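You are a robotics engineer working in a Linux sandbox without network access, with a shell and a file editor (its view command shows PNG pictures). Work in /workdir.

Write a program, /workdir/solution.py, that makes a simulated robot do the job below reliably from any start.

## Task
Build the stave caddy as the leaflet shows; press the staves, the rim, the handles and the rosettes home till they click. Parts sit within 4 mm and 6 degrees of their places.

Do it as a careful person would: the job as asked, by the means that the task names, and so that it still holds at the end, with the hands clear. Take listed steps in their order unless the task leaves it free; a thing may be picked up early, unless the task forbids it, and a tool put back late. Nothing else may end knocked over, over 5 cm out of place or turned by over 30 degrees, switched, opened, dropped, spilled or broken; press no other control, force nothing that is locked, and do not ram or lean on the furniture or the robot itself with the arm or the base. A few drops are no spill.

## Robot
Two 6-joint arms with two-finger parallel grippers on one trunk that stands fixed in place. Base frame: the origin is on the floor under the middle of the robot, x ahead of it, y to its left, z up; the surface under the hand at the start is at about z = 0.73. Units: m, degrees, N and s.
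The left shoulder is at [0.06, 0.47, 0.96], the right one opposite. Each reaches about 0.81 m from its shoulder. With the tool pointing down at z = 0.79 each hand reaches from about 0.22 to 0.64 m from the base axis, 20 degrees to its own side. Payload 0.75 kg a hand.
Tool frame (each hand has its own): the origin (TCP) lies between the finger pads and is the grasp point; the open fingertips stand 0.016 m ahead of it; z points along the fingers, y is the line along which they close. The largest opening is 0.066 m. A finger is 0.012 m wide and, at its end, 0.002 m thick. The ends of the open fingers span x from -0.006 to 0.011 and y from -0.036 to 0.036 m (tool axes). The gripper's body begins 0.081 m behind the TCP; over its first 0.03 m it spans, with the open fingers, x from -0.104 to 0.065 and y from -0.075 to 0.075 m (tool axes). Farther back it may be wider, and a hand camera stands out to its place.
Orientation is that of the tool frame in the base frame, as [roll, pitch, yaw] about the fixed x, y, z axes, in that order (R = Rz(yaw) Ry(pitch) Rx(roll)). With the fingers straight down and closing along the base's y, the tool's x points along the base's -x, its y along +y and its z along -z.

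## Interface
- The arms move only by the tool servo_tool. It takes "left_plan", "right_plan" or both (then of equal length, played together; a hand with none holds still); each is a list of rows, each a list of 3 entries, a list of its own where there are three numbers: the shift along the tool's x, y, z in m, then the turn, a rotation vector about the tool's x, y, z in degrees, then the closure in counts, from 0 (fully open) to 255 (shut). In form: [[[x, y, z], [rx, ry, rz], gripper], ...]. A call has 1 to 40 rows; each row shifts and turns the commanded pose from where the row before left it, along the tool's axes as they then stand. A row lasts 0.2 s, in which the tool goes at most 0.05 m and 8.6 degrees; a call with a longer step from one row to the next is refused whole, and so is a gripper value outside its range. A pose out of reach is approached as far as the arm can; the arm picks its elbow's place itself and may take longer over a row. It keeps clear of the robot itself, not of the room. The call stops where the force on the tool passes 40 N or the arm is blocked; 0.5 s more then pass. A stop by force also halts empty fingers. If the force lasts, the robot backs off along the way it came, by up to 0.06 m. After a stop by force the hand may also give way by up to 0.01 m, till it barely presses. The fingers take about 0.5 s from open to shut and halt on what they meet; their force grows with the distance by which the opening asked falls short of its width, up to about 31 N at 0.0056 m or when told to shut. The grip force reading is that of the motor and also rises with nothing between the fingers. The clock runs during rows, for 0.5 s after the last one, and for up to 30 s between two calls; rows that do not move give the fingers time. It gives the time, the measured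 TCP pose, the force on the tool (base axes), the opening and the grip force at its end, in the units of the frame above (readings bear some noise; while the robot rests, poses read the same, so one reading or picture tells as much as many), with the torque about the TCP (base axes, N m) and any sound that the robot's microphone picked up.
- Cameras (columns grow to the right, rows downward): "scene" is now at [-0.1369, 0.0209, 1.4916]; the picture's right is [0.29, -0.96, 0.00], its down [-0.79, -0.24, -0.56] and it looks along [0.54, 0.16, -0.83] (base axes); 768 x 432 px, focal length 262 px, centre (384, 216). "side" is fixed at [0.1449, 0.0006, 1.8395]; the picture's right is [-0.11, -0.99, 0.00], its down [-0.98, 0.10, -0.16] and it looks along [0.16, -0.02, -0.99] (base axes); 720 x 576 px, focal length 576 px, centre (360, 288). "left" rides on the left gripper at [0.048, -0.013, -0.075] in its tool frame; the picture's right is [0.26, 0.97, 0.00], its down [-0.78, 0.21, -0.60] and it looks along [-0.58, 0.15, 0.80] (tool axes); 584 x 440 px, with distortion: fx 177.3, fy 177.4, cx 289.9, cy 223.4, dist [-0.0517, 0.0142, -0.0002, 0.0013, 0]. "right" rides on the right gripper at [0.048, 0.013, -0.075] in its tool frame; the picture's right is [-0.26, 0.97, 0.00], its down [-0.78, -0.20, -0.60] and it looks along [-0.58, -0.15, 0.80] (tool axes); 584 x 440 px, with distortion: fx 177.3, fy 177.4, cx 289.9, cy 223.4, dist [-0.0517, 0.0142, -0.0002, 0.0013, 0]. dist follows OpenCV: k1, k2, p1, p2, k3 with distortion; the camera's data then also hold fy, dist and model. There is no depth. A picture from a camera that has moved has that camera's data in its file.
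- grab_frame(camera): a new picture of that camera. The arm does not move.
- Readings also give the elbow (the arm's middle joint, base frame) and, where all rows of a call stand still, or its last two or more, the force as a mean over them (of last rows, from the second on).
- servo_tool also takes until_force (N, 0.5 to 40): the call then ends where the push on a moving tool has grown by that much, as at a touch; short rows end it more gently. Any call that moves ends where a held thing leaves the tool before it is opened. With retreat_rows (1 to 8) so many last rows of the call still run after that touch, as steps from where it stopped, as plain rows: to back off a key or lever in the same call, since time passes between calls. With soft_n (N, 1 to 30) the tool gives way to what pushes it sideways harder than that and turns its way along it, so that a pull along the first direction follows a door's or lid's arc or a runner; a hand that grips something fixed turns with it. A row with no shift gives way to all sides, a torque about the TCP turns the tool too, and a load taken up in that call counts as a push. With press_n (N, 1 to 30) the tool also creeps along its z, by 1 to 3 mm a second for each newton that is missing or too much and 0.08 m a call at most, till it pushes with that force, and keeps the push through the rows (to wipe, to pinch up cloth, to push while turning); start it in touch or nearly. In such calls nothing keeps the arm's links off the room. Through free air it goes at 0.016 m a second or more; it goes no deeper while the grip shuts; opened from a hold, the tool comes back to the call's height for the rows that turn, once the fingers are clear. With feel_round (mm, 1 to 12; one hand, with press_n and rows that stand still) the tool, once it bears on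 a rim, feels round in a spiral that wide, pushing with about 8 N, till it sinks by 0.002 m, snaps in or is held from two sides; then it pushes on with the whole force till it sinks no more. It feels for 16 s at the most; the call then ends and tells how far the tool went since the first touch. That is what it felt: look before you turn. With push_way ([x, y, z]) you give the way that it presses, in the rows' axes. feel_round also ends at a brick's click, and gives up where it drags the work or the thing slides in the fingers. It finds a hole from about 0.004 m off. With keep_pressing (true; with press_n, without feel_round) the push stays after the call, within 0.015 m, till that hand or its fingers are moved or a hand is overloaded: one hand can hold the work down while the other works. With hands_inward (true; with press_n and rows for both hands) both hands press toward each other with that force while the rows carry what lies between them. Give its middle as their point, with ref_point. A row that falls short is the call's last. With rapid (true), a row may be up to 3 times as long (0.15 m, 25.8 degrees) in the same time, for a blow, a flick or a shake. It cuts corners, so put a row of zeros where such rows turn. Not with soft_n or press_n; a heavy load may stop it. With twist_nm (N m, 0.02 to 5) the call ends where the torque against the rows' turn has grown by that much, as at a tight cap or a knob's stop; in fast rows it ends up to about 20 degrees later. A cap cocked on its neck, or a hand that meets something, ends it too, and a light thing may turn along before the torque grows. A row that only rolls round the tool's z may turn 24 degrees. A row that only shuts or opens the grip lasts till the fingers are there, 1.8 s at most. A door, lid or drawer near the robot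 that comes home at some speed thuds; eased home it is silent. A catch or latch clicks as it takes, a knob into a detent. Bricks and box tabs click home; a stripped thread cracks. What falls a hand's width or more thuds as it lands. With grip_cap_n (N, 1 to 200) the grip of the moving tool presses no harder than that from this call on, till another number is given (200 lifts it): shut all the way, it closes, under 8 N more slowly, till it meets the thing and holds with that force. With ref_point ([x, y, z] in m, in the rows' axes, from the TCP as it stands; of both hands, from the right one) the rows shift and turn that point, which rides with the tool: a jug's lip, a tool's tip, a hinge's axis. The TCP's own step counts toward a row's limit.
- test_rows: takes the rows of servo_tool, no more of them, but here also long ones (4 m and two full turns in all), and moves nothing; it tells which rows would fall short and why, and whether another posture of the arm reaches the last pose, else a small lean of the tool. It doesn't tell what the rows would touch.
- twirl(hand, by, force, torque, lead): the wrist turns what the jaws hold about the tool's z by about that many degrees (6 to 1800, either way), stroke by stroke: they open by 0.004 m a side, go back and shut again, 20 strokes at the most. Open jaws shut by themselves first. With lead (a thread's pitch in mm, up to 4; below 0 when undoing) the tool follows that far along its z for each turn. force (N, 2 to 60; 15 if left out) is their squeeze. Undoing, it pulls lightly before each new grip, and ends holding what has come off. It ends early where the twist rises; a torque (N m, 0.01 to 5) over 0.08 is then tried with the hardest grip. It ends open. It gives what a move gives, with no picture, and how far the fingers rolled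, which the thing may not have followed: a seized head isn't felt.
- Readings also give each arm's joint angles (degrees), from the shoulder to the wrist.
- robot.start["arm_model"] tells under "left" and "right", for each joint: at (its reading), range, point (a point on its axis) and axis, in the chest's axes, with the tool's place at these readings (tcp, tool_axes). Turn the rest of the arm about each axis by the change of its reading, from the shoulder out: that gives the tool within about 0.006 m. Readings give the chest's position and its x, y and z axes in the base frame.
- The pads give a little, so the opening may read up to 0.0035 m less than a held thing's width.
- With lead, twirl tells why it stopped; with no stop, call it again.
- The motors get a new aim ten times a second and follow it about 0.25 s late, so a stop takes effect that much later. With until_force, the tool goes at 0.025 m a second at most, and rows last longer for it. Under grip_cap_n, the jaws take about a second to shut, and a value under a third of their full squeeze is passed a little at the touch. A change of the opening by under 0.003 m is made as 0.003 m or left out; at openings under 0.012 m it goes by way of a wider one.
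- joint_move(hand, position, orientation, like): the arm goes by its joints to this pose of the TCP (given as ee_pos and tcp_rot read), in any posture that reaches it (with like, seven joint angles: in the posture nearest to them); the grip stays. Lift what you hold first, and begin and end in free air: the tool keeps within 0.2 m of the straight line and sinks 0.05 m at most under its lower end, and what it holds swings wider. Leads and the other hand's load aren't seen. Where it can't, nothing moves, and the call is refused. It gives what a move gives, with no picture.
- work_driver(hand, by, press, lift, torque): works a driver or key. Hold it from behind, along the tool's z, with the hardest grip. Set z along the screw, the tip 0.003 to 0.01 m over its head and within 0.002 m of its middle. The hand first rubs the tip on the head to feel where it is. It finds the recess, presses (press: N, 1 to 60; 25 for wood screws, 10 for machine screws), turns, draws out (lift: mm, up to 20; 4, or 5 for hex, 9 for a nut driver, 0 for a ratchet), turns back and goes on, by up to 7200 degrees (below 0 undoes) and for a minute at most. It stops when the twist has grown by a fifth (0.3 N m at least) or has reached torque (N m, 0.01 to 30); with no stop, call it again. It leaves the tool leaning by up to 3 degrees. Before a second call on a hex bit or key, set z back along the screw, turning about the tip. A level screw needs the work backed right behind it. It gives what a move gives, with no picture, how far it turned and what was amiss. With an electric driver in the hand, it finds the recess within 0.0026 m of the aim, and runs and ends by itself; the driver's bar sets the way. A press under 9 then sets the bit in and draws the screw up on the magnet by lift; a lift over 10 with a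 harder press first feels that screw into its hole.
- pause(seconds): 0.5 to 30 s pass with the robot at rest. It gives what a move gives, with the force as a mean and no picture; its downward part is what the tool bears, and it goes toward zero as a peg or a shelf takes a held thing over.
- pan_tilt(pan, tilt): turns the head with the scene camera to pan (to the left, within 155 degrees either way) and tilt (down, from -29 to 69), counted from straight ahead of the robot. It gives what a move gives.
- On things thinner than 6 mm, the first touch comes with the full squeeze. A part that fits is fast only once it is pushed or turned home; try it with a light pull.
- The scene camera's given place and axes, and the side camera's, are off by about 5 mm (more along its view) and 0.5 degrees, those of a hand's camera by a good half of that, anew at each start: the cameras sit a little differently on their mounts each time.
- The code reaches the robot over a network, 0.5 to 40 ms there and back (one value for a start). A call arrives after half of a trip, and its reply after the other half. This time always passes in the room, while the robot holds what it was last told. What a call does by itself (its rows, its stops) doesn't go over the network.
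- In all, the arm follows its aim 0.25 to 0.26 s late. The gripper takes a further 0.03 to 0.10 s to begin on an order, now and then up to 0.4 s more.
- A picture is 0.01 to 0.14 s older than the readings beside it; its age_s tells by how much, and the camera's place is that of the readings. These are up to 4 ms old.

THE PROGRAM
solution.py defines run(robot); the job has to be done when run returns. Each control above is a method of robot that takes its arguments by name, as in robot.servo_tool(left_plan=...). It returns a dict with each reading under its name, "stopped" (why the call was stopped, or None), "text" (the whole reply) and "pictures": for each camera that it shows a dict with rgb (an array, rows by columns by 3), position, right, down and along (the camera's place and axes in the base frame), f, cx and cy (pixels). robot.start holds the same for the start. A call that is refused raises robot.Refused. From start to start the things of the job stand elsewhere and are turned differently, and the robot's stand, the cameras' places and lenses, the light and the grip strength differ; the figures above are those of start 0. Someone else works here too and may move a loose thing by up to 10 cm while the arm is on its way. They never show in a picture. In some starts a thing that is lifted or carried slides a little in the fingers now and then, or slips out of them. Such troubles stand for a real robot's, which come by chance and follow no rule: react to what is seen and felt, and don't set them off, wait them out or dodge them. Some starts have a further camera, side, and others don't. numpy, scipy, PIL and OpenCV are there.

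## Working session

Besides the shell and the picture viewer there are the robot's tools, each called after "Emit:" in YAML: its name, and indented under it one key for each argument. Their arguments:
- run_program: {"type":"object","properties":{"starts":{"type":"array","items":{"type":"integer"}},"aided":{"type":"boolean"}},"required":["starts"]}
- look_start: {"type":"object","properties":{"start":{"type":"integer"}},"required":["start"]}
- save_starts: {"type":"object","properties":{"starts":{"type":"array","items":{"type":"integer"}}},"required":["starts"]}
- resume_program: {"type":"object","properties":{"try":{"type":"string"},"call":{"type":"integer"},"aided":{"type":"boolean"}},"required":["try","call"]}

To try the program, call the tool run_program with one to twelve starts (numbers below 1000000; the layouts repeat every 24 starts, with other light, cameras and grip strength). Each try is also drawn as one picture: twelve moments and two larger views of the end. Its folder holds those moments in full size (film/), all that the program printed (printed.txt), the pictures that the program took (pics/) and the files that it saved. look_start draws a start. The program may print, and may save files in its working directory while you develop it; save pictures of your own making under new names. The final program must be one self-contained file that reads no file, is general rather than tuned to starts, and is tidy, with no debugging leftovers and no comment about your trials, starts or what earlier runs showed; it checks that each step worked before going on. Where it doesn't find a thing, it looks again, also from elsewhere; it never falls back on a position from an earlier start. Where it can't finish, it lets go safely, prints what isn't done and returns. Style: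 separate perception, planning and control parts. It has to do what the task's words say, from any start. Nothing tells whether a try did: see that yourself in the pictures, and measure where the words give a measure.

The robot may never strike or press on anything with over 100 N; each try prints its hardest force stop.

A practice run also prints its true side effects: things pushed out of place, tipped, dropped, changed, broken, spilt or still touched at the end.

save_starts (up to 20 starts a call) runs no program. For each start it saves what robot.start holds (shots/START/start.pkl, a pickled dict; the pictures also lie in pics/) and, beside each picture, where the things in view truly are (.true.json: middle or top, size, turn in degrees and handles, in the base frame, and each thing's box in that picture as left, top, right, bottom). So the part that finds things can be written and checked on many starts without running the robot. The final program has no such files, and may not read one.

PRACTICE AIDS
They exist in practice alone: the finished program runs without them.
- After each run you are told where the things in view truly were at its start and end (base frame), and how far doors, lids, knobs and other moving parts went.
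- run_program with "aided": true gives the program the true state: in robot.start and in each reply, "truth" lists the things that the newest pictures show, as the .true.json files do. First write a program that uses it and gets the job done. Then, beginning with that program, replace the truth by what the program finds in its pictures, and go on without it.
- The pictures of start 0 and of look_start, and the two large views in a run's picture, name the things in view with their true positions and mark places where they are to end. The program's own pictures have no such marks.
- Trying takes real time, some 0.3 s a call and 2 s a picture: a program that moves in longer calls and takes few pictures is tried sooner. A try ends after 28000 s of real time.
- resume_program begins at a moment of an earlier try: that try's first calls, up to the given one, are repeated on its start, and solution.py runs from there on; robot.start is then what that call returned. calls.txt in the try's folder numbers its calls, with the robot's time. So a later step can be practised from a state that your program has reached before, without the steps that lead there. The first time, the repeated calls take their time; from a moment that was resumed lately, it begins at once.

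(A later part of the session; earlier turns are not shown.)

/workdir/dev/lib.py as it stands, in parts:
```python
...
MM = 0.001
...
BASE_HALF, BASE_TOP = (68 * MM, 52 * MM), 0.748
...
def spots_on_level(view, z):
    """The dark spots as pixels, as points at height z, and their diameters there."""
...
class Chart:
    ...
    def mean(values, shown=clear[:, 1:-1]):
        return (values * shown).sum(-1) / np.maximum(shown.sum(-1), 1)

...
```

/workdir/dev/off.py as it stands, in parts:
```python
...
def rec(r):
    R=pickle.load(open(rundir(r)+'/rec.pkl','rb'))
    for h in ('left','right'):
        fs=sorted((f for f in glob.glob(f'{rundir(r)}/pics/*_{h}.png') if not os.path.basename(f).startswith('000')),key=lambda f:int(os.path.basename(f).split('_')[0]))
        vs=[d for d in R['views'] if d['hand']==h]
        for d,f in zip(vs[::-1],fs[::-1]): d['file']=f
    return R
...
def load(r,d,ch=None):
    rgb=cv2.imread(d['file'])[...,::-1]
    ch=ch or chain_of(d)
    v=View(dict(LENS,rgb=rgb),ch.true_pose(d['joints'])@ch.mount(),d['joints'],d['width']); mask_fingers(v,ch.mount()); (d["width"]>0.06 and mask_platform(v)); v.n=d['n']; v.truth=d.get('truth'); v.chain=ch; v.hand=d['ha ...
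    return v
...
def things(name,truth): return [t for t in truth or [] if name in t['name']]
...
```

```bash
cd /workdir/dev; cat > /tmp/a.py <<'E'
from off import *
r='081_start145'
R=rec(r)
print([(d['n'],d['hand']) for d in R['views']])
for d in R['views']:
    v=load(r,d)
    px,pts,dia=spots_on_level(v,BASE_TOP)
    b=things('base',v.truth)
    near=np.linalg.norm(pts[:,:2]-(0.292,0.07),axis=1)<0.12
    print(d['n'],os.path.basename(d['file']),v.eye,len(px),near.sum(),dia[near]/MM, v.rgb.mean((0,1)))
E
./py /tmp/a.py; cat src/20_view.py
```

```text
[(4, 'left'), (6, 'left'), (8, 'left'), (10, 'left'), (12, 'left'), (14, 'left'), (16, 'left'), (18, 'left'), (20, 'left')]
4 005_left.png [0.38 0.07 1.02] 10 0 [] [167.4  153.33 144.  ]
6 007_left.png [0.32 0.03 1.04] 12 6 [7.71 7.95 7.48 7.64 7.29 7.69] [149.91 137.67 130.4 ]
8 010_left.png [0.45 0.08 1.01] 4 0 [] [162.59 146.7  135.95]
10 012_left.png [0.42 0.14 1.04] 13 5 [7.27 7.88 7.43 7.67 7.26] [164.64 149.24 137.05]
12 015_left.png [0.32 0.15 1.04] 13 10 [7.4  7.02 7.27 6.59 6.73 6.27 5.96 6.4  5.97 6.77] [151.6  138.84 131.64]
14 017_left.png [0.49 0.15 1.03] 5 0 [] [165.96 150.5  139.39]
16 020_left.png [0.36 0.   1.  ] 6 0 [] [150.6  134.   123.88]
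18 022_left.png [ 0.29 -0.02  1.02] 11 0 [] [145.94 131.3  123.27]
20 025_left.png [0.43 0.01 0.97] 5 0 [] [163.49 147.68 138.24]

# ======================================================================================
# Perception: pictures
# ======================================================================================

class View:
    """A picture with its lens and the pose of its camera."""

    def __init__(self, picture, camera=None, joints=None, width=None):
        self.rgb = np.asarray(picture["rgb"], np.float32)
        self.focal = np.array([picture["f"], picture.get("fy", picture["f"])], float)
        self.centre = np.array([picture["cx"], picture["cy"]], float)
        self.dist = np.array(picture.get("dist", np.zeros(5)), float)
        if camera is None:
            axes = np.column_stack([picture["right"], picture["down"], picture["along"]])
            camera = pose(picture["position"], Rotation.from_matrix(axes).as_matrix())
        self.camera, self.joints, self.width = camera, joints, width
        self.free = np.ones(self.rgb.shape[:2], np.float32)
        self.cache = {}

    @property
    def eye(self):
        return self.camera[:3, 3]

    def project(self, points, camera=None):
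        camera = self.camera if camera is None else camera
        p = (np.asarray(points) - camera[:3, 3]) @ camera[:3, :3]
        depth = np.maximum(p[..., 2], 1e-4)
        x, y = p[..., 0] / depth, p[..., 1] / depth
        k1, k2, p1, p2, _ = self.dist
        r2 = np.minimum(x * x + y * y, 6.0)
        k = 1 + k1 * r2 + k2 * r2 * r2
        u = x * k + 2 * p1 * x * y + p2 * (r2 + 2 * x * x)
        v = y * k + p1 * (r2 + 2 * y * y) + 2 * p2 * x * y
        return np.stack([u, v], -1) * self.focal + self.centre

    def rays(self, pixels):
        matrix = np.array([[self.focal[0], 0, self.centre[0]], [0, self.focal[1], self.centre[1]], [0, 0, 1]])
        pixels = np.asarray(pixels, float)
        flat = cv2.undistortPoints(pixels.reshape(-1, 1, 2), matrix, self.dist)[:, 0]
        rays = unit(np.column_stack([flat, np.ones(len(flat))])) @ self.camera[:3, :3].T
        return rays.reshape(pixels.shape[:-1] + (3,))

    def on_level(self, pixels, z):
        """The points at height z that these pixels show."""
        rays = self.rays(pixels)
        return self.eye + rays * ((z - self.eye[2]) / np.minimum(rays[..., 2], -1e-3))[..., None]

    def read(self, pixels, image=None):
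        """Values of the picture, or of another layer of it, between the pixels; zero outside."""
        pixels = np.asarray(pixels)
        count = pixels.size // 2
        flat = np.zeros((-(-count // 1024) * 1024, 2), np.float32)
        flat[:count] = np.clip(pixels.reshape(-1, 2), -1e4, 1e4)
        image = self.rgb if image is None else image
        values = cv2.remap(image, flat.reshape(-1, 1024, 2), None, cv2.INTER_LINEAR)
        return values.reshape((-1,) + image.shape[2:])[:count].reshape(pixels.shape[:-1] + image.shape[2:])

    def shows(self, points):
        """Which points lie in the picture and clear of the fingers."""
        return self.read(self.project(points), self.free) > 0.99

    def hide(self, corners, camera=None):
        """Marks what a convex body with these corners hides; its part behind the lens is cut off."""
        camera = self.camera if camera is None else camera
        depth = (corners - camera[:3, 3]) @ camera[:3, 2] - 2 * MM
        cuts = [corners[a] + (corners[b] - corners[a]) * depth[a] / (depth[a] - depth[b])
                for a in np.flatnonzero(depth > 0) for b in np.flatnonzero(depth <= 0)]
        if depth.max() > 0:
            pixels = self.project(np.vstack([corners[depth > 0], *cuts]), camera)
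            cv2.fillConvexPoly(self.free, cv2.convexHull(np.round(pixels).astype(np.int32)), 0)

    def shrunk(self, factor):
        """A coarser copy of the view, in which the grain of a near thing no longer shows."""
        view = copy.copy(self)
        view.rgb, view.free = (cv2.resize(layer, None, fx=1 / factor, fy=1 / factor, interpolation=cv2.INTER_AREA)
                               for layer in (self.rgb, self.free))
        view.focal, view.centre, view.cache = self.focal / factor, (self.centre + 0.5) / factor - 0.5, {}
        return view

    def riding_with(self, other):
        """A copy of the view for looking at what is held: nothing is hidden, and its camera is where the other's is."""
        view = copy.copy(self)
        view.free, view.camera = np.ones_like(self.free), other.camera
        return view

    def behind(self, bodies):
        """A copy of the view in which these convex bodies hide what lies behind them."""
        view = copy.copy(self)
        view.free = self.free.copy()
        for corners in bodies:
            view.hide(corners)
        return view


def gauss_newton(residuals, start, rounds=6, step=1e-3):
    """Least squares for small, well-scaled problems; a step that overshoots is shortened."""
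    x = np.array(start, float)
    for _ in range(rounds):
        r = residuals(x)
        jacobian = np.column_stack([(residuals(x + step * e) - r) / step for e in np.eye(len(x))])
        change = np.linalg.lstsq(jacobian, -r, rcond=None)[0]
        change = min((share * change for share in (1, 0.6, 0.3)), key=lambda c: np.sum(residuals(x + c) ** 2))
        x += change
        if np.abs(change).max() < 2e-3:
            break
    return x


def soften(errors, scale):
    """Errors in units of scale, with the large ones made to count little."""
    e = errors / scale
    return np.sign(e) * 2 * np.sqrt(np.log1p(e * e / 4))


# ======================================================================================
# Perception: the hand's own fingers
# ======================================================================================

# Outline edges of the finger on the tool's +y side, from its inner face (mm), the side on
# which the background lies, and the number of points to check on each.
FINGER_EDGES = [((9.36, 5.30, 9.38), (16.54, 20.48, -26.12), 1, 12),
                ((2.68, 0.08, 16.89), (-2.10, 0.08, 16.43), -1, 5),
                ((-5.12, 0.93, 7.83), (-23.49, 6.00, -43.57), -1, 14),
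                ((-0.65, 2.73, -6.0), (-5.3, 3.95, -19.0), -1, 6)]
FINGER_HULLS = [[(7.5, 0, 18), (7.5, 3, 18), (-6, 0, 18), (-6, 3, 18), (18, 23, -28), (18, 4, -28),
                 (-30, 6, -58), (-30, 30, -58)],
                [(19, 4, -28), (19, 24, -28), (25, 6, -37), (25, 28, -37), (27, 6, -48), (27, 30, -48),
                 (-30, 6, -58), (-30, 45, -58), (25, 6, -68), (25, 45, -68)]]
MOUNT_SPREAD = np.array([3.0, 3.0, 3.0, 0.3, 0.3, 0.3])


def finger_outline(view, mount, shifts=np.zeros(3)):
    """Pixels on the outline of both fingers, and the normals that point to the background."""
    pixels, normals = [], []
    for side in (-1, 1):
        for a, b, outward, count in FINGER_EDGES:
            points = (np.linspace(a, b, count) * MM + [0, view.width / 2, 0]) * [1, side, 1]
            u = view.project(points - shifts[..., None, :], mount)
            t = unit(np.gradient(u, axis=-2))
            pixels.append(u)
            normals.append(t[..., ::-1] * [1, -1] * outward * side)
    return np.concatenate(pixels, -2), np.concatenate(normals, -2)


def mask_fingers(view, mount):
    """Marks what the fingers and the gripper's body hide."""
    for side, hull in itertools.product((-1, 1), FINGER_HULLS):
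        view.hide((np.array(hull) * MM + [0, view.width / 2, 0]) * [1, side, 1], mount)
    view.free[345:] = 0
    view.free = cv2.erode(view.free, np.ones((3, 3), np.uint8))


def mask_platform(view):
    """Marks what the robot's platform hides, which stands out over the table."""
    rows, columns = view.free.shape
    pixels = np.dstack(np.meshgrid(np.arange(1.5, columns, 4), np.arange(1.5, rows, 4)))
    clear = np.min([view.on_level(pixels, min(z, view.eye[2]))[..., 0] for z in PLATFORM_FACE], 0) > PLATFORM_EDGE + 0.011
    view.free *= cv2.resize(np.float32(clear), (columns, rows), interpolation=cv2.INTER_NEAREST)


def sight_fingers(chain, views):
    """The mount error that the open fingers show, and their measured outline."""
    view, light = views[0], np.mean([v.rgb.max(2) for v in views], axis=0)
    shifts = np.array(list(itertools.product(range(-12, 13), repeat=3)), float)
    u, n = finger_outline(view, chain.nominal_mount, shifts * MM)
    outside = np.minimum(view.read(u + 1.5 * n, light), view.read(u + 5 * n, light))
    scores, fits = np.clip(outside - view.read(u - 1.5 * n, light), -60, 120).sum(1), []

    def residuals(error):
        return np.r_[finger_errors(chain, outline, error, reach / 4), error / MOUNT_SPREAD]

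    for _ in range(6):
        error = np.r_[shifts[scores.argmax()], 0, 0, 0]
        scores[np.linalg.norm(shifts - error[:3], axis=1) < 4] = -np.inf
        for reach in (3, 2, 1, 1):
            outline = trace_fingers(view, chain.mount(error), light, reach)
            error = gauss_newton(residuals, error, 3)
        fits.append((np.sum(residuals(error) ** 2) + 5 * np.sum(outline[2] < 0.2), error, outline))
    note("fingers", [round(f[0]) for f in fits])
    return min(fits, key=lambda fit: fit[0])[1:]


def trace_fingers(view, mount, light, reach):
    """The dark-to-light edges next to the expected outline, and a weight for each."""
    u, n = finger_outline(view, mount)
    steps = np.arange(-reach - 2, reach + 2.01, 0.25)
    profiles = view.read(u[:, None] + n[:, None] * steps[:, None], light)
    first = (profiles[:, 12:-4] - profiles[:, 4:-12]).argmax(1)
    windows = np.array([p[k:k + 17] for p, k in zip(profiles, first)])
    low, high = windows[:, :2].mean(1), windows[:, -2:].mean(1)
    share = np.clip((high[:, None] - windows) / np.maximum(high - low, 1)[:, None], 0, 1)
    edge = u + n * (steps[first] + 0.25 * (share.sum(1) - 0.5))[:, None]
    return view, edge, np.clip((high - low - 25) / 40, 0, 1)


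def finger_errors(chain, outline, mount_error, scale=0.25):
    view, edge, weight = outline
    u, n = finger_outline(view, chain.mount(mount_error))
    return soften(((edge - u) * n).sum(1), scale) * weight
```

```bash
cd /workdir/dev; python - <<'E'
import cv2
im=cv2.imread('/workdir/runs/081_start145/pics/015_left.png')
cv2.imwrite('/workdir/v/a.png',cv2.resize(im,None,fx=2,fy=2,interpolation=cv2.INTER_CUBIC))
E
cat src/05_kit.py; ls /workdir/shots | wc -l; ls /workdir/shots | tr '\n' ' '; df -h /workdir | tail -1
```

```text
# ======================================================================================
# The kit, as the leaflet shows it
# ======================================================================================

def rectangle(x, y, z=0.0):
    return np.array([(x, y, z), (-x, y, z), (-x, -y, z), (x, -y, z)], float) * MM


def cuboid(x, y, low, high, middle=(0, 0)):
    return np.vstack([rectangle(x, y, low), rectangle(x, y, high)]) + np.array([*middle, 0]) * MM


def frame(x, y, inner_x, inner_y, height):
    """The corners of a frame's four bars."""
    return [bar for side in (-1, 1) for bar in (cuboid(x, (y - inner_y) / 2, 0, height, (0, side * (y + inner_y) / 2)),
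                                                cuboid((x - inner_x) / 2, y, 0, height, (side * (x + inner_x) / 2, 0)))]


TABLE, TRAY = 0.730, 0.738
PLATFORM_EDGE, PLATFORM_FACE = 0.183, (0.776, 0.83)
BASE_HALF, BASE_TOP = (68 * MM, 52 * MM), 0.748
BASE_COLOUR = np.array([1.15, 1, 0.77])
STAVE_HOLES = np.vstack([rectangle(36, 38), rectangle(54, 18), rectangle(0, 38)[::2]])
HOLE_RADIUS, HOLE_DEPTH = 4.65 * MM, 12 * MM
PAD_HALF, PAD_THICKNESS, PAD_ROUNDING = (46 * MM, 29 * MM), 14 * MM, 2.5 * MM
PAD_BODY = cuboid(46, 29, 0, 13)
STAVE_LENGTH, STAVE_RADIUS, STAVE_END_RADIUS, STAVE_TAPER = 96 * MM, 4.5 * MM, 3 * MM, 3 * MM
STAVE_TOP = BASE_TOP - HOLE_DEPTH + STAVE_LENGTH
STAVE_BODY, STAVE_CORE = cuboid(7, 7, -2, 96), cuboid(4.7, 4.7, 12, 96)
# A lying stave's pose has its origin in the middle and its x along the axis; this turns it into a standing one's.
FROM_FOOT = pose((-STAVE_LENGTH / 2, 0, 0), spin(1, 90))
STAVE_AXIS = np.outer(np.linspace(-0.5, 0.5, 7), (STAVE_LENGTH, 0, 0))
BANDS = ["black", "cream", "pink", "brown"]
BAND_HALF, BAND_CORNER, BAND_WALL, BAND_HEIGHT = (64 * MM, 48 * MM), 12 * MM, 7 * MM, 18 * MM
BAND_BODY = frame(68, 52, 60, 44, 18)
HANDLE_HOLES = rectangle(54, 34)
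ROSETTE_HOLES = rectangle(18, 38)[1::2]
RIM_HOLES = np.vstack([STAVE_HOLES, HANDLE_HOLES, ROSETTE_HOLES])
RIM_THICKNESS, RIM_WINDOW = 12 * MM, (44.5 * MM, 29.5 * MM)
RIM_BODY = [bar - RIM_THICKNESS * UP for bar in frame(68, 52, 44, 29, 12)]
CADDY_BODY = cuboid(72, 56, -18, 100)
HANDLE_CORNERS = np.array([(39.8, 0, 3.3), (30.8, 0, 39), (-30.8, 0, 39), (-39.8, 0, 3.3)]) * MM
HANDLE_RADIUS, HANDLE_PEG, HANDLE_TOP = 4.2 * MM, 9 * MM, 43 * MM
HANDLE_BODY = np.vstack([rectangle(46, 6, -2), rectangle(36, 6, 45)])
HANDLE_BARS = [np.vstack([cuboid(5, 5, -5, 5) + HANDLE_CORNERS[end] for end in (k - 1, k)]) for k in range(4)]
HANDLE_SEATS = [flat_pose(x * MM, 0, 0, 90) for x in (54, -54)]
# A rosette's heights are counted from the end of its pin.
ROSETTE_RADIUS, ROSETTE_PIN, ROSETTE_FACE = 15 * MM, 10 * MM, 18 * MM
HEART_RADIUS, HEART_TOP = 7.1 * MM, 22 * MM
PETAL_RADIUS, PETAL_MIDDLE = 4.6 * MM, np.array([11, 0, 18.8]) * MM
ROSETTE_BODY = cuboid(16, 16, 10, 23)
# Its petals, heart and collar as flattened balls: middle height, radius and half thickness.
ROSETTE_BALLS = np.array([(16, 14.5, 4), (19, 7, 3.2), (12.5, 7, 3)]) * MM
# How far it leans when it has tipped over onto its pin and its petals.
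ROSETTE_TIPPED = 52

# The right tray's fixed racks, in the frame of the stave rack.
RACK_PLACES = np.array([(x, y, 0) for x in (-22.5, 22.5) for y in (100, 50, 0, -50, -100)]) * MM
HANDLE_RACK, ROSETTE_RACK = flat_pose(-0.103, 0.082, 0, 0), flat_pose(-0.114, -0.0675, 0, 0)
HANDLE_SLOTS = [HANDLE_RACK @ flat_pose(0, y * MM, 12 * MM, 0) for y in (28, -28)]
HANDLE_RACK_HALF = 46 * MM, 40 * MM
RACK_HEIGHT, RACK_HOLE_RADIUS, TRAY_MIDDLE = 14 * MM, 5.1 * MM, (-0.116, 0, 0)
32
0 1 10 1001 11 12 124 13 14 15 16 17 18 19 2 20 21 22 23 271828 3 31415 4 4242 5 5002 6 7 77777 8 9 999 /dev/vda        252G  5.7G   76G   7% /
```

View /workdir/v/a.png

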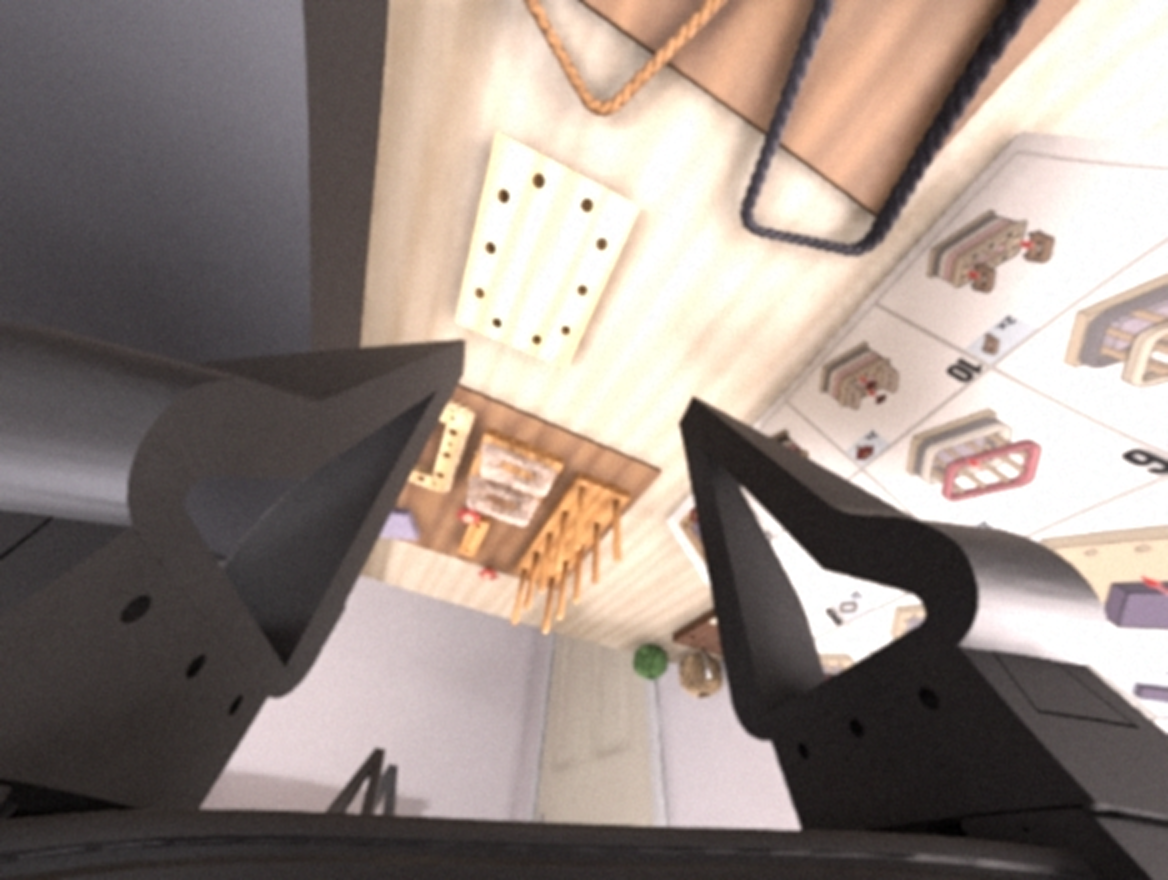

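```bash
cd /workdir/dev; cat src/44_bands.py; cat src/41_table.py src/43_pad.py src/48_caddy.py
```

```text
def ring_line(half_x, half_y, radius, step):
    """Points and tangents along a rectangle with rounded corners."""
    points, tangents = [], []
    for angle, (out, along) in zip((0, 90, 180, 270), itertools.cycle([(half_x, half_y), (half_y, half_x)])):
        straight = np.linspace(radius - along, along - radius, int(2 * along / step))
        points += [out * heading(angle) + s * heading(angle + 90) for s in straight]
        points.append((out - radius) * heading(angle) + (along - radius) * heading(angle + 90) + radius * heading(angle + 45))
        tangents += [heading(angle + 90)] * len(straight) + [heading(angle + 135)]
    return np.array(points), np.array(tangents)


BAND_LINE = ring_line(*BAND_HALF, BAND_CORNER, 3.5 * MM)


def band_wall(places, eye):
    """Middle points and tangents of a band's wall, and the offsets to its outline as seen from the eye."""
    axes, origins = np.swapaxes(places[..., :3, :3], -1, -2), places[..., None, :3, 3]
    centres, tangents, up = (BAND_LINE[0] + BAND_HEIGHT / 2 * UP) @ axes + origins, BAND_LINE[1] @ axes, axes[..., 2:, :]
    side = unit(np.cross(tangents, centres - eye))
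    return centres, tangents, 3 * MM * side + 5.2 * MM * np.sign((side * up).sum(-1, keepdims=True)) * up


def band_outline(place, eye):
    """Points and tangents of both outlines of a band's wall."""
    centres, tangents, offsets = band_wall(place, eye)
    return np.vstack([centres + offsets, centres - offsets]), np.vstack([tangents, tangents])


def band_relief(view, places):
    """How clearly the wall of a band at each of these poses stands out from both its sides (0 to 1)."""
    if "relief" not in view.cache:
        light = cv2.GaussianBlur(np.log(view.rgb + 25), (0, 0), 0.8)
        grey = light.mean(2, keepdims=True)
        view.cache["relief"] = np.dstack([0.6 * grey + 1.5 * (light - grey), 0.5 * roughness(view)]).astype(np.float32)
    centres, tangents, offsets = band_wall(places, view.eye)
    beyond = offsets + 3 * MM * unit(np.cross(tangents, np.cross(offsets, tangents)))
    pixels = view.project(np.array([centres + beyond, centres - beyond, centres + 0.55 * offsets, centres - 0.55 * offsets]))
    looks = view.read(pixels, view.cache["relief"])
    looks = ndimage.uniform_filter1d(looks, 3, axis=-2, mode="wrap")
    contrast = np.linalg.norm(looks[:2, None] - looks[2:], axis=-1).min((0, 1))
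    shown = (view.read(pixels, view.free) > 0.99).all(0)
    return (shown * contrast / (contrast + 0.15)).sum(-1) / np.maximum(shown.sum(-1), 0.5 * shown.shape[-1])


def roughness(view):
    """How busy the picture is about each pixel, from 0 to 1."""
    if "rough" not in view.cache:
        light = cv2.GaussianBlur(np.log(view.rgb + 25), (0, 0), 0.8)
        slope = np.hypot(cv2.Sobel(light, cv2.CV_32F, 1, 0), cv2.Sobel(light, cv2.CV_32F, 0, 1)).mean(2) / 8
        view.cache["rough"] = cv2.GaussianBlur(slope / (slope + 0.04), (0, 0), 1.0)
    return view.cache["rough"]


def band_guesses(view, middle, half, z):
    """Poses of rings that are as large as a band and rougher than what is about them."""
    chart = Chart(middle, half, z + 0.6 * BAND_HEIGHT, 2 * MM)
    shown = view.shows(chart.points)
    if not shown.any():
        return []
    layer = chart.of(view, roughness(view))
    layer = shown * (layer - np.median(layer[shown]))

    def paint(x, y):
        beyond = box_distance(x, y, *BAND_HALF, BAND_CORNER)
        wall, inside, outside = np.abs(beyond) < 4 * MM, np.abs(beyond + 20 * MM) < 6 * MM, np.abs(beyond - 16 * MM) < 4 * MM
        return wall / wall.sum() - 0.7 * inside / inside.sum() - 0.3 * outside / outside.sum()

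    found = chart.matches(layer, paint, 0.1, np.arange(0, 180, 4), 6, 0.06)
    return [flat_pose(x, y, z, yaw) for x, y, yaw, score in found if score > 0.16]


def fit_band(views, place):
    """The pose of a band that lies flat, from a guess, and how well its outline and relief bear it out."""
    def relief(trials):
        places = np.array([moved(place, trial) for trial in trials])
        return np.mean([band_relief(view, places) for view in views], 0)

    start, best = climb(relief, np.zeros(3), (4, 4, 2.5), 3)
    change, marks = fit_outline(views, lambda c, eye: band_outline(moved(place, start + c), eye), (2, 2, 1.5), reaches=(3, 2, 1.5))
    return moved(place, start + change), (support(marks) + best) / 2


def band_contrast(view, places):
    """How clearly the colour changes across the outline of a band at each of these poses (0 to 1)."""
    if "hue" not in view.cache:
        light = cv2.GaussianBlur(np.log(view.rgb + 25), (0, 0), 1.0)
        view.cache["hue"] = 4 * light - 3.7 * light.mean(2, keepdims=True)
    centres, tangents, offsets = band_wall(places, view.eye)
    across = 1.5 * MM * unit(np.cross(tangents, np.cross(offsets, tangents)))
    pixels = view.project(centres + np.multiply.outer([1, -1], [offsets - across, offsets + across]))
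    hues, shown = view.read(pixels, view.cache["hue"]), (view.read(pixels, view.free) > 0.99).all(1)
    changes = ndimage.uniform_filter1d((hues[:, 0] - hues[:, 1]) * shown[..., None], 5, axis=-2, mode="wrap")
    contrast = np.linalg.norm(changes, axis=-1)
    return (contrast / (contrast + 0.15) * shown).sum((0, -1)) / np.maximum(shown.sum((0, -1)), 0.6 * shown.shape[-1])


def about_wall(roll):
    """The turn about the gripped wall, in a band's frame, that raises the opposite wall."""
    pivot = np.array([0, BAND_HALF[1], BAND_HEIGHT / 2])
    return pose(pivot, spin(0, -roll)) @ pose(-pivot)


def sight_held_band(views, tools, load):
    """The pose in the tool frame of a band that may have slid, swung or drooped in the fingers, and its contrast."""
    def slid(trial):
        return nudged(np.eye(4), (trial[0], 0, trial[1], 0, trial[2], 0)) @ load @ about_wall(-trial[3])

    def score(trials):
        loads = np.diag([1, 0.985, 1, 1]) @ np.array([slid(trial) for trial in trials])
        contrast = np.mean([band_contrast(view, tool @ loads) for view, tool in zip(views, tools)], 0)
        return contrast - 0.008 * (soften(trials / (5, 1.5, 2, 3), 1) ** 2).sum(1)

    trials = np.array(list(itertools.product(np.arange(-9.6, 9.7, 1.6), (-3, 0, 3, 6), range(-15, 16, 3), (0, 4, 8, 12))))
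    best, contrast = climb(score, trials[score(trials).argmax()], (1, 2, 2, 1.5))
    note("held band", best, contrast)
    return slid(best), contrast


def band_tint(view, places, colour):
    """The share of the visible top of a band, at each of these poses, that has this colour."""
    if colour not in view.cache:
        red, green, blue = np.moveaxis(cv2.GaussianBlur(view.rgb + 10, (0, 0), 1), -1, 0)
        brown = (red > 1.3 * blue) & (red * blue < 1.17 * green ** 2)
        colours = np.select([brown, red + blue - 2 * green > 21, green < 120], ["brown", "pink", "black"], "cream")
        view.cache[colour] = np.float32(colours == colour)
    pixels = view.project(band_wall(places, view.eye)[0] + 5.5 * MM * places[..., None, :3, 2])
    shown = view.read(pixels, view.free) > 0.99
    return (view.read(pixels, view.cache[colour]) * shown).sum(-1) / np.maximum(shown.sum(-1), 0.35 * shown.shape[-1])


def sight_placed_band(views, base, layer):
    """The pose of a band that has been let go over the staves, on its layer, caught by their tops or wedged between
    them; None if it is not there.
    """
    def poses(trials):
        middles = np.array([pose(trial[:3] * MM, spin(1, trial[4]) @ spin(0, trial[3])) for trial in trials])
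        return base @ middles @ pose(-BAND_HEIGHT / 2 * UP)

    def score(trials):
        return np.concatenate([np.mean([band_contrast(view, places) * band_tint(view, places, BANDS[layer]) for view in views], 0)
                               for places in np.array_split(poses(trials), len(trials) // 1000 + 1)])

    middle = (layer + 0.5) * BAND_HEIGHT / MM
    seated = np.array(list(itertools.product(range(-2, 3), range(-2, 3), middle + np.array([-2, 0, 2]), [0], [0])))
    caught = np.array(list(itertools.product(range(-9, 10, 3), range(-12, 13, 3), (88, 92, 96), range(-40, 41, 8),
                                             range(-21, 22, 7))), float)
    caught[:, 2] -= np.abs(np.sin(np.radians(caught[:, 3:]))) @ BAND_HALF[::-1] / MM
    caught = caught[caught[:, 2] > middle + 4]
    wedged = np.array(list(itertools.product(range(-4, 5, 2), (-21, -19, -17, 17, 19, 21), middle + np.array([0, 4]), (-5, 0, 5), [0])))
    scores = score(seated)
    askew = [climb(score, trials[score(trials).argmax()], (1.5, 1.5, 2, 3, 3), 4) for trials in (caught, wedged)]
    best, likeness = max((seated[scores.argmax()], scores.max() + 0.03), *askew, key=lambda fit: fit[1])
    note("band on", best, likeness, scores.max(), [a[1] for a in askew])
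    return poses([best])[0] if likeness > 0.45 else None


def find_bands(view, middle, half, z):
    """The poses of the bands that the view seems to show at height z, by colour."""
    found = {}
    for place, backing in sorted((fit_band([view], guess) for guess in band_guesses(view, middle, half, z)), key=lambda fit: -fit[1]):
        for colour in BANDS:
            if backing > 0.47 and band_tint(view, place, colour) > 0.6:
                found.setdefault(colour, place)
    return found


# ======================================================================================
# Perception: the table
# ======================================================================================

def sight_room(views, base):
    """Points of the table about the base, and how far each is from the nearest edge that most views show of anything else."""
    chart, slopes = Chart((0.42, base[1, 3]), 0.27, TABLE, 2 * MM), []
    for view in views:
        smooth = cv2.GaussianBlur(np.log(chart.of(view) + 25), (0, 0), 1.0)
        slope = np.hypot(cv2.Sobel(smooth, cv2.CV_32F, 1, 0), cv2.Sobel(smooth, cv2.CV_32F, 0, 1)).max(2) / 8
        shown = ndimage.binary_erosion(view.shows(chart.points), iterations=4)
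        slopes.append(np.ma.array(cv2.dilate(slope, np.ones((3, 3))), mask=~shown))
    beyond = box_distance(*np.moveaxis(apply(inverse(base), chart.points), -1, 0)[:2], *BASE_HALF)
    edges = np.ma.median(np.ma.array(slopes), 0).filled(0) > np.select([beyond > 0.032, beyond > 0.018], [0.04, 0.07], np.inf)
    labels, _ = ndimage.label(edges, np.ones((3, 3)))
    edges &= np.bincount(labels.ravel())[labels] > 250
    return chart.points, ndimage.distance_transform_edt(~edges) * chart.cell


PAD_CORE = box_sides(*np.subtract(PAD_HALF, PAD_ROUNDING), 3 * MM, 9)


def blueness(view):
    """How far blue outweighs green; highlights, in which colours pale, are stretched."""
    if "blue" not in view.cache:
        level = np.log(view.rgb + 15) - 0.25 * np.log(275 - view.rgb)
        view.cache["blue"] = 140 * (level[..., 2] - level[..., 1])
    return view.cache["blue"]


def fit_pad(views, place, spread):
    """The pose of the pad's underside, from a guess, and how well its outline bears that out."""
    def outline(change, eye):
        pad = moved(place, change)
        points, normals = apply(pad, PAD_CORE[0]), PAD_CORE[1] @ pad[:3, :3].T
        far = ((eye - points) * normals).sum(1) < 0
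        points[:, 2] += np.where(far, PAD_THICKNESS - PAD_ROUNDING, PAD_ROUNDING)
        tangents = np.cross(UP, normals)
        return points + PAD_ROUNDING * unit(np.cross(tangents, eye - points)), tangents

    change, marks = fit_outline(views, outline, spread, layer=blueness, reaches=(6, 3, 2))
    return moved(place, change), support(marks)


def pad_guesses(view, middle, half, z):
    """Poses of patches that are purple and as large as the pad, the likeliest first."""
    chart = Chart(middle, half, z + 0.7 * PAD_THICKNESS, 2 * MM)
    shown = view.shows(chart.points)
    if not shown.any():
        return []
    layer = chart.of(view, blueness(view))
    layer = np.where(shown, np.clip(layer - np.median(layer[shown]), -15, 70), 8)

    def paint(x, y):
        beyond = box_distance(x, y, *PAD_HALF)
        inside, around = beyond < 0, (beyond > 4 * MM) & (beyond < 16 * MM)
        return inside / inside.sum() - around / around.sum()

    found = chart.matches(layer, paint, 0.07, np.arange(0, 180, 5), 3, 0.05)
    return [flat_pose(x, y, z, yaw) for x, y, yaw, score in found if score > 12]


def find_pads(view, middle, half, z, spread=(10, 10, 10)):
    """Poses at which the view seems to show the pad lying at height z, the likeliest first."""
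    fits = [max((fit_pad([view], guess @ pose((along * MM, 0, 0)), spread) for along in (0, -6, 6)), key=lambda fit: fit[1])
            for guess in pad_guesses(view, middle, half, z)]
    return [place for place, backing in sorted(fits, key=lambda fit: -fit[1]) if backing > 0.6]


def fit_board(view, place, holes, radius, depth, standing, bare):
    """The pose of a drilled board's top, from a guess, by its free holes and by the staves in the others,
    of which the share bare is hidden from below.

    Returns the pose, the fit's support, and the support for each hole or its stave.
    """
    def outline(change, eye):
        mouths = apply(moved(place, change), holes)
        staves = stave_outline(eye, mouths - depth * UP, mouths + (STAVE_LENGTH - depth) * UP, bare)
        rings = circles(mouths, radius, 22)
        return [np.where(standing[:, None, None], stave, ring.reshape(stave.shape)).reshape(-1, 3)
                for stave, ring in zip(staves, rings)]

    points, tangents = outline(np.zeros(3), view.eye)
    trials = np.array(list(itertools.product(np.arange(-9, 9.1, 1.5), np.arange(-9, 9.1, 1.5), (-2, 0, 2), [0])))
    placed = laid_out(trials[:, :3] * [MM, MM, 1] + [*place[:2, 3], 0], points - place[:3, 3] * [1, 1, 0])
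    starts = [np.zeros(4), trials[edge_strength(view, placed, tangents)[0].mean(1).argmax()]]
    spread = (10, 10, 10, 2 if standing.all() else 0.01)
    change, marks = max((fit_outline([view], outline, spread, start) for start in starts), key=lambda fit: support(fit[1]))
    return moved(place, change), support(marks), np.array([support(each) for each in marks.reshape(len(holes), -1)])


def fit_caddy(view, place, standing, layers):
    """fit_board for the base, with these staves standing and so many bands about them."""
    bare = max(0.3, (HOLE_DEPTH + layers * BAND_HEIGHT + 2 * MM) / STAVE_LENGTH)
    if not standing.all():
        view = view.behind([apply(place, PAD_BODY)])
    return fit_board(view, place, STAVE_HOLES, HOLE_RADIUS, HOLE_DEPTH, standing, bare)


def fit_rack(view, place, racked):
    """fit_board for the stave rack, whose pose is that of its underside."""
    top, backing, each = fit_board(view, shifted(place, RACK_HEIGHT * UP), RACK_PLACES, RACK_HOLE_RADIUS, RACK_HEIGHT, racked, 0.3)
    return shifted(top, -RACK_HEIGHT * UP), backing, each
```

```bash
cd /workdir/dev; cat src/60_plan.py
```

```text
# ======================================================================================
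# Planning
# ======================================================================================

SAFE_HEIGHT, TOP_HEIGHT = 0.875, 0.91
FINGERTIP = 16.6 * MM
# Cross-sections of a finger: z, the span of x, and the span of y from its inner face (mm).
FINGER_SECTIONS = np.array([(16.6, -6, 6, 0, 2), (5, -7, 10, 0, 7), (-10, -12, 14, 2, 14), (-26, -18, 18, 4, 22),
                            (-45, -25, 27, 6, 30), (-65, -30, 27, 6, 42)])
# The gripper's rail, its camera and what stands out behind: spans of x, y and z (mm).
BODY_BOXES = [((-30, 30), (-75, 75), (-111, -81)), ((0, 68), (-36, 36), (-120, -72)),
              ((-104, 0), (-36, 36), (-120, -81)), ((-45, 45), (-45, 45), (-220, -120))]


@functools.lru_cache(None)
def hand_points(width):
    """Points on the surface of a hand with this opening, in the tool frame."""
    points = []
    for z in np.r_[np.linspace(16.6, -14, 9), -20, -26, -35, -45, -55, -65]:
        x0, x1, y0, y1 = (np.interp(-z, -FINGER_SECTIONS[:, 0], column) for column in FINGER_SECTIONS.T[1:])
        ring = [(x0, y0), (x0, (y0 + y1) / 2), (0.5 * x0, y1), (0, y1), (0.5 * x1, y1), (x1, (y0 + y1) / 2), (x1, y0), (0, y0)]
        points += [(x, side * (y + width / MM / 2), z) for x, y in ring for side in (-1, 1)]
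    for box in BODY_BOXES:
        points += itertools.product(*(np.linspace(low, high, int((high - low) / 16) + 2) for low, high in box))
    return np.array(points) * MM


class Block:
    """Something to keep clear of: an upright prism with rounded corners, hollow if it has a wall."""

    def __init__(self, place, half, top, radius=0.0, wall=None):
        self.inward, self.half, self.top, self.radius, self.wall = inverse(place), half, top, radius, wall

    def distance(self, points):
        local = apply(self.inward, points)
        aside = box_distance(local[..., 0], local[..., 1], *self.half, self.radius)
        if self.wall:
            aside = np.abs(aside + self.wall / 2) - self.wall / 2
        above = points[..., 2] - self.top
        return np.hypot(np.maximum(aside, 0), np.maximum(above, 0)) + np.minimum(np.maximum(aside, above), 0)


def post(point, radius, top):
    return Block(pose(point), (radius, radius), top, radius)


def surroundings(place):
    """Things as high as a band, which may lie anywhere at some distance from a place."""
    return Block(levelled(place, 0), (1, 1), TRAY + BAND_HEIGHT, 1, 0.9)


PLATFORM = Block(pose(), (PLATFORM_EDGE, 0.7), 0.845)


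def clearance(tool, width, blocks):
    points = apply(tool, hand_points(width))
    return min(block.distance(points).min() for block in [PLATFORM, *blocks])


def ease(chain, tool, width, blocks=(), lift=0.0):
    """How well a pose suits the arm, also when lifted: up to 1 with reach and room to spare, below 0 without."""
    reach = min(chain.margin(tool), chain.margin(shifted(tool, lift * UP)), 10) / 10
    if reach < -1:
        return reach - 10
    room = min(clearance(tool, width, blocks) / (6 * MM), 1)
    return 0.8 * min(reach, room) + 0.1 * (reach + room)


def best_transfer(chain, grips, width, starts, ends):
    """The easiest way to take a part from one place to another.

    grips are tool poses in the part's frame, each with a price. starts and ends each hold the part's
    poses that are as good as one another, the blocks there and the lift needed.
    Returns the ease, the grip and the part's poses at the start and at the end.
    """
    plans = []
    for grip, price in grips:
        chosen = [max(((ease(chain, place @ grip, width, blocks, lift) - 0.05 * twist(chain, place @ grip), place)
                       for place in places), key=lambda choice: choice[0]) for places, blocks, lift in (starts, ends)]
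        eases = [choice[0] for choice in chosen]
        plans.append((0.8 * min(eases) + 0.1 * sum(eases) - price, grip, chosen[0][1], chosen[1][1]))
    return max(plans, key=lambda plan: plan[0])


def twist(chain, tool):
    """How far the wrist is rolled, in quarter turns."""
    return np.abs(chain.solve(tool)[[3, 5]]).sum() / 90


def either_way(place):
    return [place, place @ flat_pose(0, 0, 0, 180)]


def any_way(place):
    return [place @ flat_pose(0, 0, 0, yaw) for yaw in range(0, 360, 10)]


def grip_at(place, rotation, point):
    """The tool pose with this rotation that has a point of the tool at a place."""
    return pose(place - rotation @ point, rotation)


def lowest_corner(lean):
    """The fingertips' lowest point in a hand that leans."""
    return np.array([6 * MM * np.clip(lean / 3, -1, 1), 0, FINGERTIP])


def viewpoint(chain, target, distance, turn=0.0, lean=0.0, side=0.0, floor=SAFE_HEIGHT):
    """A tool pose from which the camera has the target in its clear view; None if there is none."""
    out = bearing(target - chain.shoulder)
    for back, extra in itertools.product((0, 0.03, 0.06, 0.1), sorted(range(-32, 60, 4), key=lambda e: abs(e - 1))):
        rotation = from_rotvec(side * heading(out)) @ hand_down(out + turn, lean + extra, out)
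        eye = target - (distance + back) * rotation @ unit([-0.1, 0, 1])
        tool = pose(eye - rotation @ chain.mount()[:3, 3], rotation)
        if tool[2, 3] > floor and eye[0] > 0.2 and chain.margin(tool) > 3:
            return tool
    return None


def work_spot(points, room, base):
    """Where both arms reach the base best, a spot farther out for turning it on the way, and a clearing behind."""
    labels, _ = ndimage.label(room > 0.04)
    own = labels == labels.ravel()[np.linalg.norm((points - base[:3, 3])[..., :2], axis=-1).argmin()]

    def nearest(ideal, wanted):
        cost = np.linalg.norm(points[..., :2] - ideal, axis=-1) + 3 * np.maximum(wanted - room, 0) + ~own
        return flat_pose(*points.reshape(-1, 3)[cost.argmin(), :2], BASE_TOP, -10)

    spot = nearest((0.31, -0.02), 0.072)
    return spot, nearest(spot[:2, 3] + (0.09, 0), 0.088), levelled(nearest(spot[:2, 3] + (0.145, 0), 0.06), TABLE)[:3, 3]


def plan_haul(chain, start, end):
    """Merit, grip and opening for hauling the base by two fingertips set into two of its holes."""
    plans = []
    for (a, b), lean in itertools.product(itertools.permutations(STAVE_HOLES, 2), (41, 36, 31)):
        width = round(np.linalg.norm(b - a) - 2 * MM, 4)
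        if 0.03 < width < 0.06:
            grip = grip_at((a + b) / 2, hand_down(bearing(b - a) - 90, lean), lowest_corner(lean))
            tools = [blend(start, end, share) @ grip for share in (0, 0.5, 1)]
            worst = min(ease(chain, tool, width, lift=0.03) for tool in tools)
            price = (41 - lean) / 40 + 0.3 * (width < 0.05) + 0.1 * max(twist(chain, tool) for tool in tools)
            plans.append((min(worst, 0.6) - price, grip, width))
    return max(plans, key=lambda plan: plan[0])


def pad_grips(shifts=(0, -12, 12, -24, 24), leans=range(-30, 31, 6)):
    """Grips across the pad's width, with the fingertips just above its underside."""
    return [(grip_at(np.array([x, 0, 3]) * MM, hand_down(0, lean), lowest_corner(lean)), abs(lean) / 150 + abs(x) / 100)
            for x in shifts for lean in leans]


def roomier_place(chain, pad, blocks):
    """A pose near by to which the pad can be slid, and at which it can be gripped."""
    def merit(change):
        end = moved(pad, change)
        swept = np.vstack([apply(blend(pad, end, share), PAD_CORE[0]) for share in (0.5, 1)])
        room = min(block.distance(swept).min() for block in blocks)
        easy = max(ease(chain, place @ grip, OPEN, blocks, 0.06) for place in either_way(end) for grip, _ in pad_grips([0], (-18, 0, 18)))
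        return min(easy, 0.9) + min(room / 0.01 - 1, 0) - np.hypot(*change[:2]) / 200 - abs(change[2]) / 150

    return moved(pad, max(itertools.product((0, 25, 50, 75), range(-60, 61, 30), range(-60, 61, 30)), key=merit))


def plan_slide(chain, start, end, blocks):
    """Grip, opening and lean for sliding the pad from one pose to another with both fingertips on its top."""
    def merit(plan):
        grip, width, _ = plan
        return 20 * width + sum(min(ease(chain, place @ grip, width, blocks, 0.03), 0.7) - 0.15 * twist(chain, place @ grip)
                                for place in (start, end))

    return max(((grip_at(PAD_THICKNESS * UP, hand_down(yaw, lean), lowest_corner(lean)), width, lean)
                for yaw in range(0, 360, 15) for lean in range(-40, 21, 10) for width in (0.02, 0.032, 0.044)), key=merit)


def band_grips(shifts):
    """Grips of a band's long wall that come between two staves and have its nearer end under the camera."""
    return [(grip_at(np.array([x + shift, 48, -1]) * MM, hand_down(yaw, lean), lowest_corner(lean) * [0.5, 0, 1]), abs(lean) / 100)
            for x, yaw in ((-18, 0), (18, 180)) for shift in shifts for lean in range(-32, 41, 8)]


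def plan_hooking(chain, band, blocks, ends):
    """best_transfer for a band, with reach left for rolling the hand about the gripped wall.

    A tilted band is taken by its higher long wall, and rather towards its lower end.
    """
    def plan(place):
        grips = [(grip, price - min(chain.margin(place @ about_wall(12) @ grip), 0) / 10 + 80 * place[2, 0] * grip[0, 3])
                 for grip, price in band_grips((0, -4, 4) if tilt_of(band) > 4 else [0])]
        return best_transfer(chain, grips, 0.022, ([place], blocks, 0.1), ends)

    return max((plan(place) for place in either_way(band) if place[2, 1] > -0.15), key=lambda found: found[0])


def rim_grips():
    """Grips across a bar of the rim, rather a long one, with the fingertips just above its underside."""
    return [(grip_at(np.array([x, y, -9]) * MM, hand_down(yaw + back, lean), lowest_corner(lean)), abs(lean) / 100 + price)
            for x, y, yaw, price in ((0, 40.5, 0, 0), (56, 0, 90, 0.5)) for back in (0, 180) for lean in range(-32, 41, 8)]


def handle_grips():
    """Grips of a handle's faces, with the fingertips just above its underside."""
    return [(grip_at(4 * MM * UP, hand_down(0, lean), lowest_corner(lean)), abs(lean) / 100) for lean in range(-24, 33, 8)]


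def rosette_grips():
    """Grips across a rosette's petals."""
    return [(grip_at((ROSETTE_PIN + 3 * MM) * UP, hand_down(0, lean), lowest_corner(lean) * [0.5, 0, 1]), abs(lean) / 100)
            for lean in range(-24, 33, 8)]


def tipped_grips():
    """Grips from above across the petals of a rosette that has tipped over."""
    return [(grip_at(16 * MM * UP, spin(1, -ROSETTE_TIPPED) @ hand_down(yaw, lean), (0, 0, FINGERTIP - 6 * MM)), abs(lean) / 100)
            for yaw in (0, 180) for lean in range(-16, 33, 8)]


def level_ways(place):
    """The turns of a round part about its axis at which the fingers close on it horizontally."""
    return [way for way in any_way(place) if abs(way[2, 1]) < 0.1]


def handy_places(chain, part, spots, grips, width, blocks):
    """The best few of the poses at which a part can be laid down on these spots, for taking it by one of these grips."""
    places = [pose(spot, spin(2, yaw) @ part[:3, :3]) for spot in spots for yaw in range(0, 360, 45)]
    return sorted(places, key=lambda place: -max(ease(chain, way @ grip, width, blocks, 0.06) - price
                                                 for way in level_ways(place) for grip, price in grips))[:8]


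def stave_grip(chain, stations):
    """Tool poses, with one lean, for holding a stave by its top; stations hold top, opening, blocks and lift."""
    plans = []
    for lean in range(10, 46, 5):
        chosen = []
        for top, width, blocks, lift in stations:
            tools = [(pose(top - 5 * MM * UP, hand_down(bearing(top - chain.shoulder) + turn, lean)), abs(turn) / 150)
                     for turn in range(-36, 37, 9)]
            chosen.append(max(((ease(chain, tool, width, blocks, lift) - price, tool) for tool, price in tools),
                              key=lambda choice: choice[0]))
        plans.append((min(choice[0] for choice in chosen) - abs(lean - 15) / 100, [choice[1] for choice in chosen]))
    return max(plans, key=lambda plan: plan[0])


def lying_grip(along, lean, yaw=0):
    """A grip across a lying stave, before the fingertips have gone down beside it."""
    return grip_at(np.array([along, 0, 0.5]) * MM, hand_down(yaw, lean), lowest_corner(lean))


def end_grips():
    """Grips of a lying stave's top from beyond it, by which the hand can stand it up."""
    return [(lying_grip(along, lean), (lean + 39) / 80 + (38 - along) / 60) for along in (38, 32) for lean in (-39, -35, -31)]


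def cross_grips(shifts=range(-39, 40, 13)):
    """Grips anywhere along a lying stave, rather near its middle."""
    return [(lying_grip(along, lean, yaw), abs(lean) / 150 + abs(along) / 300)
            for along in shifts for lean in range(-30, 31, 15) for yaw in (0, 180)]


def stave_beds(chain, spots, grips, blocks):
    """The best few of the poses at which a stave can be laid down on these spots, for taking it by one of these grips."""
    def merit(place):
        room = min(block.distance(apply(place, STAVE_AXIS)).min() for block in blocks)
        return min(room / 0.02, max(min(ease(chain, way @ flat_pose(0, 0, 0, slip) @ grip, 0.02, blocks, 0.1) for slip in (-7, 7))
                                    for way in either_way(place) for grip, _ in grips))

    beds = [flat_pose(*spot + STAVE_RADIUS * UP, yaw) for spot in spots for yaw in range(0, 180, 15)]
    merits = np.array([merit(bed) for bed in beds])
    return [way for k in merits.argsort()[-6:] if merits[k] > merits.max() - 0.2 for way in either_way(beds[k])]


def easiest(chain, tools, width, blocks=(), lift=0.06):
    """Of some tool poses, the one that suits the arm best."""
    return max(tools, key=lambda tool: ease(chain, tool, width, blocks, lift) - 0.15 * twist(chain, tool))


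def holding_pose(chain, top, load, blocks):
    """The tool pose for holding a stave upright with its top at a place."""
    tools = [flat_pose(*top - STAVE_LENGTH * UP, yaw) @ inverse(load) for yaw in range(0, 360, 9)]
    return easiest(chain, tools, 0.02, blocks, 0.11)


def tapping_pose(chain, point, blocks):
    """The tool pose for pressing on a point with the shut fingertips, and the point of the tool that presses."""
    out = bearing(point - chain.shoulder)
    plans = []
    for turn, lean in itertools.product(range(-60, 61, 15), range(0, 41, 8)):
        tip = lowest_corner(lean) * [0.6, 0, 1]
        tool = grip_at(point, hand_down(out + turn, lean), tip)
        easy = ease(chain, shifted(tool, 6 * MM * UP), 0.0, blocks, 0.03)
        plans.append((easy - 0.15 * twist(chain, tool) - lean / 150, tool, tip))
    return max(plans, key=lambda plan: plan[0])[1:]
```

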